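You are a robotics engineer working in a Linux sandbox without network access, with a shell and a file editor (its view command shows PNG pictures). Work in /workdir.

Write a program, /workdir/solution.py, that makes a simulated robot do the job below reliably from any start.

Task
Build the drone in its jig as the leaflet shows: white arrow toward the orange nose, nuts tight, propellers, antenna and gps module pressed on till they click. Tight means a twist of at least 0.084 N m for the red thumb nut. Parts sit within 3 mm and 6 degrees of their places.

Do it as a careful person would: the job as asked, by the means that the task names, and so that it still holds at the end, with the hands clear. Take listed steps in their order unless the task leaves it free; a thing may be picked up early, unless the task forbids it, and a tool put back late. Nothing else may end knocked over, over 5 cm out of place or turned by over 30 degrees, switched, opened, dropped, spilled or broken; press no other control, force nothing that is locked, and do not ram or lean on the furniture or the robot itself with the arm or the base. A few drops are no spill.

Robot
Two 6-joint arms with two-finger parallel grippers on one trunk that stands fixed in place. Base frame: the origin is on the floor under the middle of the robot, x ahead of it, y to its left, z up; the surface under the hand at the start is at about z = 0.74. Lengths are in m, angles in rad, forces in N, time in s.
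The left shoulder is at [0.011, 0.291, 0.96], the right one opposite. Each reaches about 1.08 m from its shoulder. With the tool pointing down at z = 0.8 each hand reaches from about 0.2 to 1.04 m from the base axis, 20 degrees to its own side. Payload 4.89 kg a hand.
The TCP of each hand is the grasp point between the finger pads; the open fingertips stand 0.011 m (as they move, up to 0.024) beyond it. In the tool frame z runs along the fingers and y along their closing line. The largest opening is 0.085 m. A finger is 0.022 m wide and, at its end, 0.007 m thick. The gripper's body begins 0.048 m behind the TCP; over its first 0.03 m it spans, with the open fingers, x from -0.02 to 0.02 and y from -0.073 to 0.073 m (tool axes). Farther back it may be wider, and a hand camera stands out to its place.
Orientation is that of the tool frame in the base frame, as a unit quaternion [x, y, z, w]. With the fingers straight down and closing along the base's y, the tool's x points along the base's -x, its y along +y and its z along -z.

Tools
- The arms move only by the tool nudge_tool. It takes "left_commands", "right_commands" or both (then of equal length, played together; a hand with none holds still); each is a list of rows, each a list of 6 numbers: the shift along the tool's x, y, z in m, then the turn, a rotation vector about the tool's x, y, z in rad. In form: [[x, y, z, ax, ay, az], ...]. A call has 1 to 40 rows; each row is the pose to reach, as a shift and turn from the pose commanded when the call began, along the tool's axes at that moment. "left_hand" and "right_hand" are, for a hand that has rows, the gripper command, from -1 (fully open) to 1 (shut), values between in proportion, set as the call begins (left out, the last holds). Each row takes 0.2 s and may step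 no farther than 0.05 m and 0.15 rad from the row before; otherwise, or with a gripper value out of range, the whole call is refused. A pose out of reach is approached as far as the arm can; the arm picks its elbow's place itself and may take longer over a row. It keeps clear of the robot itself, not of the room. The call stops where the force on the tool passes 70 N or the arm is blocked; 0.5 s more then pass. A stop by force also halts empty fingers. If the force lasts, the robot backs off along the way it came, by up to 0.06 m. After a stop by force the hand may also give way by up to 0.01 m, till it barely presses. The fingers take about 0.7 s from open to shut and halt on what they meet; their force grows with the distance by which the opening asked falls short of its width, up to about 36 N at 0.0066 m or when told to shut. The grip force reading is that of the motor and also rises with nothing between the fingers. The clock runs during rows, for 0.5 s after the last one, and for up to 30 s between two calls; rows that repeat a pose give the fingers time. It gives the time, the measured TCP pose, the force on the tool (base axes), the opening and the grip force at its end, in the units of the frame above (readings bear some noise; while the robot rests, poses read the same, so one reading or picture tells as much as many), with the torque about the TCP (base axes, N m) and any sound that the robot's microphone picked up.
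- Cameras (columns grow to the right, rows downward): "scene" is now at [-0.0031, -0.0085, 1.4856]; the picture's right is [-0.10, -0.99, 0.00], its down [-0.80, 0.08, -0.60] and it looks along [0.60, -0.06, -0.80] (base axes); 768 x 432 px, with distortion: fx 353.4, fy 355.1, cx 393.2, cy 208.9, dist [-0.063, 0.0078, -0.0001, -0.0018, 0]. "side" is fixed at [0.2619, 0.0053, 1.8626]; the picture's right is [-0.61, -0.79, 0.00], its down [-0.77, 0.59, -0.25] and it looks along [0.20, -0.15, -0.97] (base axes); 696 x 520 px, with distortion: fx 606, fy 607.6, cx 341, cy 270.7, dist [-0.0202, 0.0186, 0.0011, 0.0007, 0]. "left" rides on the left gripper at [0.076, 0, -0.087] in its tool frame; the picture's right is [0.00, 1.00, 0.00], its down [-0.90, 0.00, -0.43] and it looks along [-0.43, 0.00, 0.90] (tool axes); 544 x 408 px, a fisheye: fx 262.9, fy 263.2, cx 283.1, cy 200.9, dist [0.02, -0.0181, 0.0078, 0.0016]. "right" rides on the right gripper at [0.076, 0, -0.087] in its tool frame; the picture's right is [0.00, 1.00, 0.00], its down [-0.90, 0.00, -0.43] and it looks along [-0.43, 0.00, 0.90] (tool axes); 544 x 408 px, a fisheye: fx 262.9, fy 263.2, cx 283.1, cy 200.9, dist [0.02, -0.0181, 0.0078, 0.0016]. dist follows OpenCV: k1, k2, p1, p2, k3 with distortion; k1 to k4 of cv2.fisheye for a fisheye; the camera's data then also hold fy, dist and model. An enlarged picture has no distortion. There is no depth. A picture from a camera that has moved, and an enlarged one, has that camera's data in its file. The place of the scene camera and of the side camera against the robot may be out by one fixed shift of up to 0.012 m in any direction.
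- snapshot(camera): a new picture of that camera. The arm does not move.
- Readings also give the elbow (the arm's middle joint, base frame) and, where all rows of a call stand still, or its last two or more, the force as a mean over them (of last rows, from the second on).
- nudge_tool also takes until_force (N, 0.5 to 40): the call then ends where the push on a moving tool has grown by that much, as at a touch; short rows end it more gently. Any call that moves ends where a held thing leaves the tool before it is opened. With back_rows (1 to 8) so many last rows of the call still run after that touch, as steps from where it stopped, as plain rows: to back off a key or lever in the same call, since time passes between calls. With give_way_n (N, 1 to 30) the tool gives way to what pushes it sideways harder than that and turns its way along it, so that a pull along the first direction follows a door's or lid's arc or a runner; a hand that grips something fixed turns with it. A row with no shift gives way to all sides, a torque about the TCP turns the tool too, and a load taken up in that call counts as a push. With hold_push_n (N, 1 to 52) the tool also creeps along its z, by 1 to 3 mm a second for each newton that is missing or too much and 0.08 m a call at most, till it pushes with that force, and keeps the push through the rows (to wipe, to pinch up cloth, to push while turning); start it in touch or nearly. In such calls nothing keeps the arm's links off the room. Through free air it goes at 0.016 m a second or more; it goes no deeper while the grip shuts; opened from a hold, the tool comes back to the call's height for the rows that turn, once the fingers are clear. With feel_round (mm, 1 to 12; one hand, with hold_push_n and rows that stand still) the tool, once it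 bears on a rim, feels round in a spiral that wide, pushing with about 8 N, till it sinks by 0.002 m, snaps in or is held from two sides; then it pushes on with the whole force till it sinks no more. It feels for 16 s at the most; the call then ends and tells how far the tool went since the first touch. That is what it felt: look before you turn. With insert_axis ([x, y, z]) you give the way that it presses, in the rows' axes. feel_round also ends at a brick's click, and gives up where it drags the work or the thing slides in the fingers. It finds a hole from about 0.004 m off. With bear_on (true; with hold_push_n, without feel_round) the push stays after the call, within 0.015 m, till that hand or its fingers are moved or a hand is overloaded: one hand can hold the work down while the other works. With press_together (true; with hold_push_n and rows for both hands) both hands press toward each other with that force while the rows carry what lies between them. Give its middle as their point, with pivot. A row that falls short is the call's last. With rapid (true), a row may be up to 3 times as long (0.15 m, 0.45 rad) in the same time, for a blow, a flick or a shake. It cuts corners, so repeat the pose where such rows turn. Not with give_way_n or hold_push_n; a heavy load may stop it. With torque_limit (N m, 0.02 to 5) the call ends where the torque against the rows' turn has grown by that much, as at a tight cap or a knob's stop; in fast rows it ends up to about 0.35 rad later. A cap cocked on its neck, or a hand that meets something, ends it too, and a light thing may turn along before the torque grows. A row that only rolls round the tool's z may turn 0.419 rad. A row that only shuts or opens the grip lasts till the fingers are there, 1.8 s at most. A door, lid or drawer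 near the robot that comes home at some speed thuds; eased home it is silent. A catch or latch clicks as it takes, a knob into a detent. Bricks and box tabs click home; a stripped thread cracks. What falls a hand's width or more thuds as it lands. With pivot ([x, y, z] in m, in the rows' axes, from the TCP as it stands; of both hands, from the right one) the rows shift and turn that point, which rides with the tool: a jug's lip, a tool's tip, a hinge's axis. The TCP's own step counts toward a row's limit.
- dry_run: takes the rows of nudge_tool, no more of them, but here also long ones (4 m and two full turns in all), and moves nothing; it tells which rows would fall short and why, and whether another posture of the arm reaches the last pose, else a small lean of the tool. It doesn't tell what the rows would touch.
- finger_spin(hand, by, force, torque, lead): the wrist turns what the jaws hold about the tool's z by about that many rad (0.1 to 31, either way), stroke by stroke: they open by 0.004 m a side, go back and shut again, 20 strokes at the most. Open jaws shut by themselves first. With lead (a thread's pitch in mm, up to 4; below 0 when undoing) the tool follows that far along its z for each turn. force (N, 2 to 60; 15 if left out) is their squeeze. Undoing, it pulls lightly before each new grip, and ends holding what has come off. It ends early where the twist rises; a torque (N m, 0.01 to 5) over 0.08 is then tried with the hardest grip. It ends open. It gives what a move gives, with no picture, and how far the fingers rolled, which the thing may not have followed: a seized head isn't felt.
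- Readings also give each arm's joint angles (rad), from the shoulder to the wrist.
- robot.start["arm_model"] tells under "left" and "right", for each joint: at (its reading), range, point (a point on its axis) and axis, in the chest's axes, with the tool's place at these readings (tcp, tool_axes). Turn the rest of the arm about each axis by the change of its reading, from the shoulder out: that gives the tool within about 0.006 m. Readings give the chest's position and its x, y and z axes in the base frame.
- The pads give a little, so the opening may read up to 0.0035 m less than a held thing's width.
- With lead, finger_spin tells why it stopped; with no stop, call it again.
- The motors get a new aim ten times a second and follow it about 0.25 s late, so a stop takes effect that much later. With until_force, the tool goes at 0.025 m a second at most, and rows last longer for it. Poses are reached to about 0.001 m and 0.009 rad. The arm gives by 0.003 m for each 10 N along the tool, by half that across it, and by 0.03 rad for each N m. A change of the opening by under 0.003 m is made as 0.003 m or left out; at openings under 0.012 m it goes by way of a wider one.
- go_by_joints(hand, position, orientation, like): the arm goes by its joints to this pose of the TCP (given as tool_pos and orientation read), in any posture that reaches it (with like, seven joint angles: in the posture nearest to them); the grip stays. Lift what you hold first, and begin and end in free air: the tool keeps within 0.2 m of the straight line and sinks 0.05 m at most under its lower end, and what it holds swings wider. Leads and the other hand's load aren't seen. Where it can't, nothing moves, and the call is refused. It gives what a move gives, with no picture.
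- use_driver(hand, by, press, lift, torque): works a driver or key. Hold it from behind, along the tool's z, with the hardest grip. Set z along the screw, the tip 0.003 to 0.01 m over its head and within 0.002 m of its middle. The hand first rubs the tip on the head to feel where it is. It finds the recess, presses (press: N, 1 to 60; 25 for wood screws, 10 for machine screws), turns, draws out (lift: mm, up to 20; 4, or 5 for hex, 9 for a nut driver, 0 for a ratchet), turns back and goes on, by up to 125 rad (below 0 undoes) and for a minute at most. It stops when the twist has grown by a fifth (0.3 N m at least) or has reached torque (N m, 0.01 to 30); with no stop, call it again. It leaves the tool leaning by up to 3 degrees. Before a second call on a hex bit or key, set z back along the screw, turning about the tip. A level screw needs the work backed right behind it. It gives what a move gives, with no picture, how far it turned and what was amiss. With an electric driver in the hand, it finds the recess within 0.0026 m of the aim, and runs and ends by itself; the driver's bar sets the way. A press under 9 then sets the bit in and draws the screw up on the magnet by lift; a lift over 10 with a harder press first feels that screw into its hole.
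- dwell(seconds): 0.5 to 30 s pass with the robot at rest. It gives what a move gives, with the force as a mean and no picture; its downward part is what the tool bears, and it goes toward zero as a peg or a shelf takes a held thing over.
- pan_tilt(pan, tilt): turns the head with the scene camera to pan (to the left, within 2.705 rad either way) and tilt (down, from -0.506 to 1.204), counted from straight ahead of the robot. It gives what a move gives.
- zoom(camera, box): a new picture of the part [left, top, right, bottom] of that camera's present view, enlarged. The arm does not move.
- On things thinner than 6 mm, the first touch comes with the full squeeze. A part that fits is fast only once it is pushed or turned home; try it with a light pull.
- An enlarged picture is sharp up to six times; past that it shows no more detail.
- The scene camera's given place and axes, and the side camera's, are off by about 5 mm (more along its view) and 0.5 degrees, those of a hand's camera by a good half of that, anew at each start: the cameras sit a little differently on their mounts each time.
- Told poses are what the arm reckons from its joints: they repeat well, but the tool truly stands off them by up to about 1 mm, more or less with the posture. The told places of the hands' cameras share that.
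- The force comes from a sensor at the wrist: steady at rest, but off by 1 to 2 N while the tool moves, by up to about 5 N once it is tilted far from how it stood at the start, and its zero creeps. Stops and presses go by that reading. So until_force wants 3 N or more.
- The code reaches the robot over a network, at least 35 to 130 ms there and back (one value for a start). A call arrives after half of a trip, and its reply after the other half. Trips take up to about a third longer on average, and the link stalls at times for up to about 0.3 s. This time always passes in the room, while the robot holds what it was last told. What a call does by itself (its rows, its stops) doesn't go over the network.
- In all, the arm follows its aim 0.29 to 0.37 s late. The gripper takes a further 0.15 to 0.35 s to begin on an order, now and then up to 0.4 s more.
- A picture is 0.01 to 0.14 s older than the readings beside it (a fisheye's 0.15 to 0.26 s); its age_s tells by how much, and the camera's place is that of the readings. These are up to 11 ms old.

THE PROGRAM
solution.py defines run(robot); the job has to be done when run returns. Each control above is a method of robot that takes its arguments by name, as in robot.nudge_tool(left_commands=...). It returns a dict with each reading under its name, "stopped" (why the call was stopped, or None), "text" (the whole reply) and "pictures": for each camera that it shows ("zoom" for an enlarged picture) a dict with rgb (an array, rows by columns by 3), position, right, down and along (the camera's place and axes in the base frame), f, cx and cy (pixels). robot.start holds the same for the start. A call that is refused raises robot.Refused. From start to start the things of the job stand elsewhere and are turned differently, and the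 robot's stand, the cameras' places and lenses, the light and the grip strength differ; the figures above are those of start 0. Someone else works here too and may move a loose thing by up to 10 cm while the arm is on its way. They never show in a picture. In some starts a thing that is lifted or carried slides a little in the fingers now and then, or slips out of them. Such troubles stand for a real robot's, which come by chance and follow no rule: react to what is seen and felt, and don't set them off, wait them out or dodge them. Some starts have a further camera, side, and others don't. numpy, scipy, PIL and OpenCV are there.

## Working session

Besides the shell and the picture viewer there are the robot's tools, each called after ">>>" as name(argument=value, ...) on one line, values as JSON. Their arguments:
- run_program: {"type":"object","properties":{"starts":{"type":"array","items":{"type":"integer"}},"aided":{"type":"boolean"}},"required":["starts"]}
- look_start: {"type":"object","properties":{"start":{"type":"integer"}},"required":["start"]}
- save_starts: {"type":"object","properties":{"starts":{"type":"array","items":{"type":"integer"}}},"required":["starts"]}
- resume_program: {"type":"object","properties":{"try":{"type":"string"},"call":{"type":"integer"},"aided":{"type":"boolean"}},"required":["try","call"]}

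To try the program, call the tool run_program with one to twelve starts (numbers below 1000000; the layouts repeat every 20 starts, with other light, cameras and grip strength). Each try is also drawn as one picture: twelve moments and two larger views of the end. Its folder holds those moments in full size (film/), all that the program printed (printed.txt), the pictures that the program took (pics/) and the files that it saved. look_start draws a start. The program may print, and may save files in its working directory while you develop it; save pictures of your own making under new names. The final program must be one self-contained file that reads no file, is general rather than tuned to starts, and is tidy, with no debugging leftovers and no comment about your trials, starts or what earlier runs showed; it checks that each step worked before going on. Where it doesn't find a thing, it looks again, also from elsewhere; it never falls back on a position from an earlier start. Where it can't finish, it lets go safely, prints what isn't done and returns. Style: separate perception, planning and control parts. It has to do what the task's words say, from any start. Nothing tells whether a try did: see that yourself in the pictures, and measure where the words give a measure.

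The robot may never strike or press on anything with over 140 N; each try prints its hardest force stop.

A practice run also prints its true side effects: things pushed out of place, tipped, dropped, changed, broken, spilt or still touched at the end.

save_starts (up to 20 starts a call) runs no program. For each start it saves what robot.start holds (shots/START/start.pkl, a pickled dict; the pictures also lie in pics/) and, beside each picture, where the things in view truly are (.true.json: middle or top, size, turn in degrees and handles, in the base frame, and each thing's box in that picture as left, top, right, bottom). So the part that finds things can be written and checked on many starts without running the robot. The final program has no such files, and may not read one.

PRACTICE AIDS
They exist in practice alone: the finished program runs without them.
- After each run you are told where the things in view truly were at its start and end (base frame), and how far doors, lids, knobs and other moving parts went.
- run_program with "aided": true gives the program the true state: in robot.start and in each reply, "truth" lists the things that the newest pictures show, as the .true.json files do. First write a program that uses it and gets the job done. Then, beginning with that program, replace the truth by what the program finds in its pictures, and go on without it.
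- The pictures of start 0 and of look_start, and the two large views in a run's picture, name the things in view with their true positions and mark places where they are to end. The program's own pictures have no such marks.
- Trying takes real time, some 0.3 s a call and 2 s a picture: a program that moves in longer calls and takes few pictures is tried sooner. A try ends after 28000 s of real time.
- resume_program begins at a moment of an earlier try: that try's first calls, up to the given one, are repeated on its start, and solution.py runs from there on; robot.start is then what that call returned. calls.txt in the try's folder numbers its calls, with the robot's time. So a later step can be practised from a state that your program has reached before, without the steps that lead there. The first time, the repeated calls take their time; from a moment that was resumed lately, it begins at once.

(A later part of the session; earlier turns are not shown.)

View /tmp/a.png

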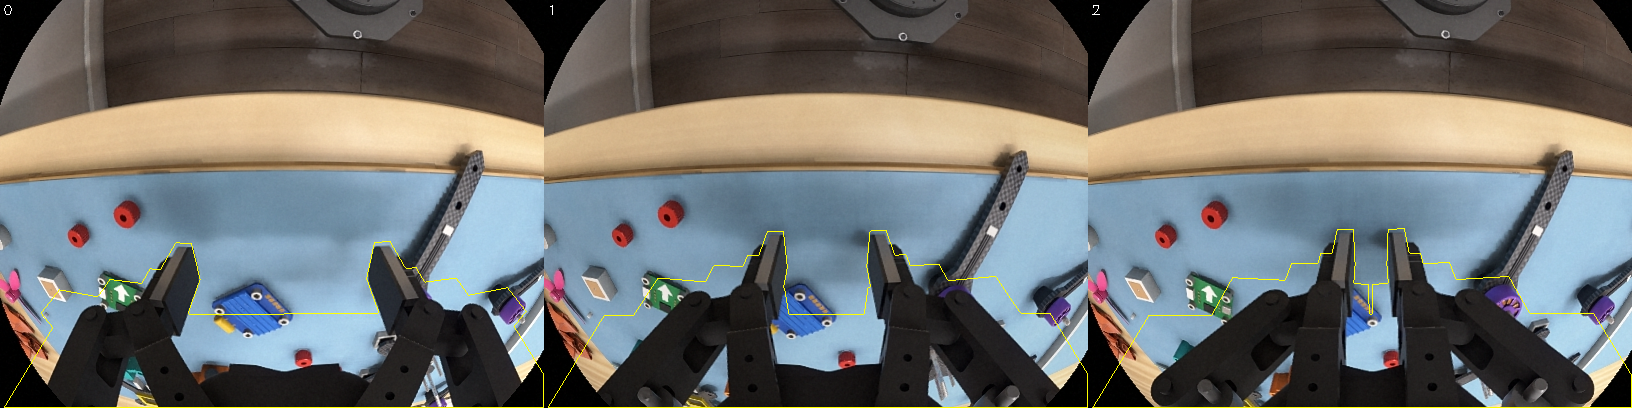

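```bash
cd /workdir; ls; ls src dev runs; wc -l src/*.py
```

```text
dev
mont.py
pics
runs
shots
solution.py
src
start0
dev:
arm0.pkl
d1.py
d2.py
d3.py
d4.py
dimfit.py
lib.py
mount0.pkl
t1.py
tri.py
xlib.py

runs:
002_start0
003_start0
004_start0
005_start0
006_start0
006_start1
006_start2
006_start3
007_start0

src:
a_geometry.py
b_kit.py
c_perception.py
d_control.py
  114 src/a_geometry.py
  324 src/b_kit.py
  310 src/c_perception.py
   45 src/d_control.py
  793 total
```

```bash
cd /workdir; cat src/a_geometry.py src/b_kit.py
```

```text
"""Builds the four-inch drone in its jig, step by step as the leaflet shows.

Lengths are in mm and poses are 4 x 4 matrices; only the Hand and the cameras convert to the
robot's units.  The parts of the program: geometry, the kit's shapes, perception, planning,
control, and the assembly steps that tie them together.
"""
import itertools
from dataclasses import dataclass, field

import cv2
import numpy as np
from scipy.spatial.transform import Rotation


# ======================================================================================
# Geometry
# ======================================================================================

def pose(position=(0, 0, 0), turn=(0, 0, 0)):
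    """The pose with this position and this rotation vector."""
    matrix = np.eye(4)
    matrix[:3, :3] = cv2.Rodrigues(np.asarray(turn, float))[0]
    matrix[:3, 3] = position
    return matrix


def shift(x=0.0, y=0.0, z=0.0):
    return pose((x, y, z))


def spin(angle):
    return pose(turn=(0, 0, angle))


def pitch(angle):
    return pose(turn=(0, angle, 0))


def twist(vector):
    return pose(vector[:3], vector[3:6])


def untwist(matrix):
    return np.r_[matrix[:3, 3], Rotation.from_matrix(matrix[:3, :3]).as_rotvec()]


def inverse(matrix):
    result = np.eye(4)
    result[:3, :3] = matrix[:3, :3].T
    result[:3, 3] = -matrix[:3, :3].T @ matrix[:3, 3]
    return result


def apply(matrix, points):
    return np.asarray(points, float) @ matrix[:3, :3].T + matrix[:3, 3]


def heading(matrix):
    """Direction of a pose's x axis, seen from above."""
    return float(np.arctan2(matrix[1, 0], matrix[0, 0]))


def lean(matrix):
    """Angle between a pose's z axis and the vertical."""
    return float(np.arccos(np.clip(abs(matrix[2, 2]), 0, 1)))


def wrap(angle, period=2 * np.pi):
    return (angle + period / 2) % period - period / 2


def apart(a, b):
    """Distance of two poses or points, seen from above."""
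    a, b = (np.asarray(v)[:2, 3] if np.ndim(v) == 2 else np.asarray(v)[:2] for v in (a, b))
    return float(np.hypot(*(a - b)))


def circle(x, y, radius, count=16, phase=0.0):
    angles = phase + np.arange(count) * 2 * np.pi / count
    return np.c_[x + radius * np.cos(angles), y + radius * np.sin(angles)]


def rectangle(x0, x1, y0, y1):
    return np.array([[x0, y0], [x1, y0], [x1, y1], [x0, y1]], float)


def turned(points, angle):
    c, s = np.cos(angle), np.sin(angle)
    return np.asarray(points, float) @ np.array([[c, s], [-s, c]])


def at_height(points, z):
    points = np.atleast_2d(np.asarray(points, float))
    return np.c_[points, np.full(len(points), float(z))]


def inside(outline, points):
    """Which points of the plane lie inside a polygon."""
    a, b = outline, np.roll(outline, -1, axis=0)
    x, y = points[:, :1], points[:, 1:2]
    spans = (a[:, 1] > y) != (b[:, 1] > y)
    slope = (b[:, 0] - a[:, 0]) / np.where(a[:, 1] == b[:, 1], 1, b[:, 1] - a[:, 1])
    return (spans & (x < a[:, 0] + (y - a[:, 1]) * slope)).sum(axis=1) % 2 == 1


def crosses(outline, starts, ends):
    """Which segments of the plane touch a polygon."""
    a, edge = outline, np.roll(outline, -1, axis=0) - outline
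    way, gap = (ends - starts)[:, None], a - starts[:, None]
    det = way[..., 0] * edge[:, 1] - way[..., 1] * edge[:, 0]
    det = np.where(np.abs(det) < 1e-9, 1e-9, det)
    s = (gap[..., 0] * edge[:, 1] - gap[..., 1] * edge[:, 0]) / det
    t = (gap[..., 0] * way[..., 1] - gap[..., 1] * way[..., 0]) / det
    return ((s >= 0) & (s <= 1) & (t >= 0) & (t <= 1)).any(axis=1) | inside(outline, starts)


# ======================================================================================
# The kit: shapes of the parts and their places as the leaflet shows them
# ======================================================================================

TABLE_Z = 740.0
MAT_Z = 750.0
BOLT, PIN = 31.82, 15.18            # half the spacing of the outer bolts and the inner pins
BOLT_TOP, PIN_TOP = 55.4, 41.5      # over the mat
CORNERS = [(1, 1), (-1, 1), (-1, -1), (1, -1)]
MOTOR_X = 62.45                     # from an arm's outer hole to its motor
SOCKET_X = 18.9                     # from the tail mount's sleeves to its antenna socket
QUARTERS = [k * np.pi / 2 for k in range(4)]
ALL_ROUND = [k * np.pi / 12 for k in range(24)]


@dataclass
class Solid:
    """A convex upright prism."""
    outline: np.ndarray
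    bottom: float
    top: float
    colour: str

    @property
    def corners(self):
        return np.vstack([at_height(self.outline, self.bottom), at_height(self.outline, self.top)])


@dataclass
class Grip:
    """Where fingers take a part, in its own axes."""
    x: float            # middle of the pads
    tips: float         # height of the fingertips
    side: float         # direction in which the hand's camera stands
    width: float
    cost: float = 0.0
    lift: float = 2.0   # how much higher the fingertips may stay if something is in the way


class Shape:
    """A part's solids (for colour and cover) and its sharp edges (for measuring)."""

    def __init__(self, name, key, count=1, symmetry=1):
        self.name, self.count, self.symmetry = name, count, symmetry
        self.key_colour, self.key_point, self.key_radius = key      # its most telling patch
        self.solids, self.grips = [], []
        self.leans = [0.0]                                          # usual pitches at rest
        self.points, self.tangents, self.posts = np.zeros((0, 3)), np.zeros((0, 3)), np.zeros((0, 4))

    def solid(self, outline, bottom, top, colour):
        self.solids.append(Solid(np.asarray(outline, float), bottom, top, colour))

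    def edge(self, points, tangents):
        self.points = np.vstack([self.points, points])
        self.tangents = np.vstack([self.tangents, tangents])

    def ring(self, x, y, z, radius):
        around = circle(0, 0, 1, int(np.clip(5 * radius, 12, 36)))
        self.edge(at_height([x, y] + radius * around, z), at_height(turned(around, np.pi / 2), 0))

    def path(self, corners, z, closed=False):
        corners = at_height(corners, z)
        for a, b in zip(corners, np.roll(corners, -1, axis=0) if closed else corners[1:]):
            length = np.linalg.norm(b - a)
            count = max(2, int(length / 2.5))
            share = (np.arange(count)[:, None] + 0.5) / count
            self.edge(a + share * (b - a), np.tile((b - a) / length, (count, 1)))

    def post(self, x, y, bottom, top, radius):
        """The two sides of an upright cylinder, wherever it is seen from."""
        heights = np.linspace(bottom, top, max(3, int((top - bottom) / 2)))
        self.posts = np.vstack([self.posts, [(x, y, z, s * radius) for z in heights for s in (-1, 1)]])

    def edges(self, eye):
        """Edge points and their directions as seen from eye (in the part's axes)."""
        toward = eye[:2] - self.posts[:, :2]
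        distance = np.linalg.norm(toward, axis=1, keepdims=True)
        radius = self.posts[:, 3:]
        sine = np.minimum(np.abs(radius) / distance, 1)
        toward = toward / distance
        sides = (self.posts[:, :2] + radius * np.sqrt(1 - sine ** 2) * turned(toward, np.pi / 2)
                 + np.abs(radius) * sine * toward)
        return (np.vstack([self.points, np.c_[sides, self.posts[:, 2]]]),
                np.vstack([self.tangents, np.tile([0.0, 0.0, 1.0], (len(sides), 1))]))

    @property
    def corners(self):
        return np.vstack([solid.corners for solid in self.solids])

    @property
    def middle(self):
        return (self.corners.min(axis=0) + self.corners.max(axis=0)) / 2


def add_star(shape, bottom, top, colour):
    """The outline that the three plates share: a square with four diagonal tabs."""
    half, tab, reach, bevel = 22.85, 8.0, 53.4, 5.2
    end = np.array([(reach - bevel, -tab), (reach, bevel - tab), (reach, tab - bevel), (reach - bevel, tab)])
    notch = half - tab * np.sqrt(2)
    quarter = np.vstack([[half, notch], turned(end, np.pi / 4), [notch, half]])
    shape.path(np.vstack([turned(quarter, a) for a in QUARTERS]), top, closed=True)
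    shape.solid(rectangle(-half, half, -half, half), bottom, top, colour)
    for angle in (np.pi / 4, -np.pi / 4):
        shape.solid(turned(np.vstack([end, -end]), angle), bottom, top, colour)


def make_frame():
    shape = Shape("base plate", ("orange", (33, 0, 13), 10))
    add_star(shape, 10, 13, "grey")
    nose = [(22.85, -11), (33.8, -11), (46.7, 0), (33.8, 11), (22.85, 11)]
    shape.solid(nose, 10, 13, "orange")
    shape.path(nose, 13)
    for sx, sy in CORNERS:
        shape.solid(circle(sx * BOLT, sy * BOLT, 1.9, 8), 13, BOLT_TOP - 1, None)
        shape.solid(circle(sx * PIN, sy * PIN, 1.5, 8), 13, PIN_TOP - 1, None)
        shape.post(sx * BOLT, sy * BOLT, 20, BOLT_TOP - 12, 1.87)
        shape.post(sx * BOLT, sy * BOLT, BOLT_TOP - 9, BOLT_TOP - 2, 1.98)
        shape.post(sx * PIN, sy * PIN, 19, PIN_TOP - 3, 1.5)
    return shape


def make_arm():
    """Origin: the underside of the outer hole; x runs to the motor."""
    shape = Shape("motor arm", ("purple", (MOTOR_X, 0, 16), 11), count=4)
    side = np.array([(-34.9, 0), (-27.5, 6.92), (44.5, 6.92), (54.4, 12.9), (68.4, 12.9), (76.35, 5.94)])
    other = side[::-1] * [1, -1]
    clip = rectangle(12.7, 17.7, -3.5, 3.5)
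    shape.solid(circle(MOTOR_X, 0, 8.2), -13, 0, "grey")
    shape.solid(np.vstack([side[:3], other[3:5]]), 0, 5, "grey")
    shape.solid(np.vstack([side[2:], other[:4]]), 0, 5, "grey")
    shape.solid(clip, 5, 6.75, "white")
    shape.solid(circle(MOTOR_X, 0, 11.7), 8.3, 19, "purple")
    shape.solid(circle(MOTOR_X, 0, 2.5, 8), 19, 28.5, None)
    shape.path(np.vstack([side, other[:-1]]), 5, closed=True)
    shape.path(clip, 6.75, closed=True)
    shape.ring(0, 0, 5, 2.57)
    shape.ring(-23.52, 0, 5, 2.1)
    shape.post(MOTOR_X, 0, 9.5, 17.5, 11.7)
    shape.post(MOTOR_X, 0, 21.5, 26.5, 2.48)
    for z, radius in ((8.3, 11.7), (18.66, 11.7), (19.64, 9.44), (20.77, 5.48), (29, 1.59)):
        shape.ring(MOTOR_X, 0, z, radius)
    shape.leans = [0.0, -0.14, -0.3]
    shape.grips = [Grip(31, -3, np.pi, 13.8, lift=4), Grip(31, -3, 0, 13.8, cost=8, lift=4)]
    return shape


def make_plate(name, key, colour):
    shape = Shape(name, key, symmetry=4)
    add_star(shape, 0, 2.5, colour)
    for sx, sy in CORNERS:
        shape.ring(sx * BOLT, sy * BOLT, 2.5, 2.55)
    shape.grips = [Grip(0, -3, side, 45.7, lift=3.5) for side in QUARTERS]
    return shape


def make_clamp():
    shape = make_plate("clamp plate", ("silver", (0, 0, 2.5), 22), "silver")
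    for sx, sy in CORNERS:
        shape.ring(sx * PIN, sy * PIN, 2.5, 2.03)
    return shape


def make_top():
    shape = make_plate("top plate", ("yellow", (0, 0, 7), 16), "grey")
    for angle in QUARTERS:
        shape.solid(turned(rectangle(12.7, 15.8, -15.8, 15.8), angle), 2.5, 6, "yellow")
    shape.path(rectangle(-15.8, 15.8, -15.8, 15.8), 7, closed=True)
    shape.path(rectangle(-12.72, 12.72, -12.72, 12.72), 6, closed=True)
    return shape


def add_grommets(shape):
    for sx, sy in CORNERS:
        shape.solid(circle(sx * PIN, sy * PIN, 3.36, 12), 5, 9, "white")
        shape.solid(circle(sx * PIN, sy * PIN, 1.9, 8), 8.9, 9, None)
        shape.ring(sx * PIN, sy * PIN, 9, 3.36)
        shape.ring(sx * PIN, sy * PIN, 9, 1.94)


def make_speed_controller():
    shape = Shape("speed controller", ("blue", (0, 0, 6), 20))
    half = 20.85
    shape.solid(np.vstack([turned([(half, -18), (half, 18)], a) for a in QUARTERS]), 3.5, 5.1, "blue")
    shape.solid(rectangle(-10.5, 10.5, -20.5, 20.5), 5.1, 7.5, "blue")
    shape.solid(rectangle(-28.5, -21.5, -8, 8), 2.5, 7.5, "yellow")
    for angle in QUARTERS:
        shape.path(turned([(half, -17), (half, 17)], angle), 5.1)
    for y in range(-8, 9, 4):
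        shape.path(rectangle(16.8, 20, y - 1.4, y + 1.4), 5.15, closed=True)
    add_grommets(shape)
    shape.grips = [Grip(0, 1.2, side, 2 * half, lift=1) for side in (0, np.pi)]
    return shape


def make_flight_controller():
    shape = Shape("flight controller", ("green", (0, 0, 5), 18))
    half = 18.85
    arrow = [(-2, -2.55), (7.9, -2.55), (7.9, -7.05), (17.5, 0), (7.9, 7.05), (7.9, 2.55), (-2, 2.55)]
    chip, socket = rectangle(-15.9, -5.9, -5, 5), rectangle(-6, 6, 12.9, 18.8)
    shape.solid(rectangle(-half, half, -half, half), 3.3, 4.9, "green")
    shape.solid(arrow[2:5], 4.9, 5.1, "white")
    shape.solid(rectangle(-2, 7.9, -2.55, 2.55), 4.9, 5.1, "white")
    shape.solid(chip, 4.9, 6.1, "grey")
    shape.solid(socket, 4.9, 8, "white")
    shape.solid(rectangle(-4.2, 4.2, -18.8, -12.2), 4.9, 8, "silver")
    for angle in QUARTERS:
        shape.path(turned([(half, -12), (half, 12)], angle), 4.9)
    for outline, z in ((arrow, 5.2), (chip, 6.1), (socket, 8)):
        shape.path(outline, z, closed=True)
    add_grommets(shape)
    shape.grips = [Grip(0, 1.2, side, 2 * half, lift=1) for side in QUARTERS]
    return shape


def make_bracket(name, colour, half, front, top):
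    """Camera pod and tail mount: a block on two webs; the origin lies between the sleeves."""
    shape = Shape(name, (colour, (18, 0, top), 12))
    shape.solid(rectangle(8, front, -half, half), 0, top, colour)
    for s in (-1, 1):
        shape.solid(np.array([(8, 11), (12, 12.5), (4.5, 29.5), (1.2, 27.5)]) * [1, s], 0, 20, colour)
        shape.solid(circle(0, s * BOLT, 5.16, 12), 0, 24, colour)
        shape.ring(0, s * BOLT, 24, 5.16)
        shape.ring(0, s * BOLT, 24, 2.45)
        shape.post(0, s * BOLT, 3, 22, 5.16)
    shape.grips = [Grip(25, 8, np.pi, 2 * half, lift=4), Grip(25, 8, 0, 2 * half, cost=1.5, lift=4)]
    return shape


def make_pod():
    shape = make_bracket("camera pod", "orange", 12.5, 28.7, 22.5)
    shape.solid(rectangle(28.7, 34, -6.5, 6.5), 7, 18, None)
    return shape


def make_tail():
    shape = make_bracket("tail mount", "teal", 11.92, 27.82, 21.9)
    shape.ring(SOCKET_X, 0, 21.9, 3.47)
    for x in (8, 27.82):
        shape.path([(x, -8), (x, 8)], 21.9)
    for y in (-11.92, 11.92):
        shape.path([(11, y), (25, y)], 21.9)
    return shape


def make_nut():
    shape = Shape("thumb nut", ("red", (0, 0, 8), 6.5), count=4, symmetry=0)
    shape.solid(circle(0, 0, 6.6), 0, 11, "red")
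    shape.ring(0, 0, 11, 6.6)
    shape.ring(0, 0, 11, 2.3)
    shape.ring(0, 0, 0.4, 6.7)
    shape.post(0, 0, 1.5, 9.5, 6.8)
    shape.grips = [Grip(0, 1.8, side, 13.2) for side in ALL_ROUND]
    return shape


def make_gps():
    shape = Shape("gps module", ("tan", (0, 0, 14), 9), symmetry=4)
    shape.solid(rectangle(-12.4, 12.4, -12.4, 12.4), 0, 13.4, "silver")
    shape.solid(rectangle(-9, 9, -9, 9), 13.9, 14, "tan")
    shape.path(rectangle(-9, 9, -9, 9), 14, closed=True)
    shape.path(rectangle(-12.4, 12.4, -12.4, 12.4), 13.4, closed=True)
    shape.ring(0, 0, 14.45, 1.12)
    shape.grips = [Grip(0, 6.5, side, 25, lift=1.5) for side in QUARTERS]
    return shape


def make_antenna():
    shape = Shape("antenna", ("red", (0, 0, 59), 8), symmetry=0)
    shape.solid(circle(0, 0, 3, 8), 0, 13, None)
    shape.solid(circle(0, 0, 2.48, 8), 13, 48, "grey")
    shape.solid(circle(0, 0, 7.9), 48, 66, "red")
    shape.solid(circle(0, 0, 6), 66, 68, "red")
    shape.post(0, 0, 17, 46, 2.48)
    shape.post(0, 0, 49, 65, 7.9)
    for z, radius in ((48, 7.9), (66, 7.9), (68, 6)):
        shape.ring(0, 0, z, radius)
    shape.grips = [Grip(0, 49, side, 15.8) for side in ALL_ROUND]
    return shape


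def make_propeller(colour, hand):
    """The two colours have blades of opposite hand."""
    shape = Shape(f"{colour} propeller", (colour, (0, 0, 9), 14), count=2, symmetry=3)
    blade = np.array([(7, -2.5, 2.5), (17, -5.6, 2.5), (27, -6.2, 3), (40, -4.6, 3.6), (51, -0.8, 4.5),
                      (51, 0.8, 4.5), (40, 4.6, 5.4), (27, 6.2, 6), (17, 5.6, 6.5), (7, 2.5, 6.5)])
    for k in range(3):
        shape.solid(turned(blade[:, :2] * [1, hand], k * 2 * np.pi / 3), 3.8, 5.2, colour)
    shape.solid(circle(0, 0, 7.46), 0, 15.2, colour)
    shape.solid(circle(0, 0, 3.44, 12), 16.4, 16.5, None)
    shape.post(0, 0, 8, 14.5, 7.46)
    for z, radius in ((16.5, 3.44), (15.2, 7.46), (10.8, 7.46)):
        shape.ring(0, 0, z, radius)
    shape.grips = [Grip(0, 8.5, side, 14.9, lift=1) for side in ALL_ROUND]
    return shape


FRAME, ARM, CLAMP, TOP = make_frame(), make_arm(), make_clamp(), make_top()
SPEED, FLIGHT, POD, TAIL = make_speed_controller(), make_flight_controller(), make_pod(), make_tail()
NUT, GPS, ANTENNA = make_nut(), make_gps(), make_antenna()
PINK, YELLOW = make_propeller("pink", 1), make_propeller("yellow", -1)
PARTS = [ARM, TOP, CLAMP, SPEED, FLIGHT, POD, TAIL, ANTENNA, NUT, GPS, PINK, YELLOW]


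# The gripper, in tool axes.

MAX_OPENING = 85.0


def tip_length(opening):
    """How far the fingertips stand beyond the TCP."""
    return float(np.interp(opening, [0, 17, 30, 42, 64, 85], [24.1, 24.2, 23.6, 22.2, 17.9, 10.8]))


def gripper_solids(opening):
    tip, y = tip_length(opening), opening / 2
    solids = [Solid(rectangle(-20, 20, -73, 73), -95, -48, None)]
    for s in (-1, 1):
        solids += [Solid(rectangle(-11.3, 11.3, y, y + 8) * [1, s], tip - 20, tip, None),
                   Solid(rectangle(-11.3, 11.3, y, y + 13) * [1, s], tip - 38, tip - 20, None),
                   Solid(rectangle(-20, 20, y - 1, y + 20) * [1, s], tip - 52, tip - 38, None),
                   Solid(rectangle(-20, 20, y - 8, y + 40) * [1, s], -50, tip - 48, None)]
    return solids
```

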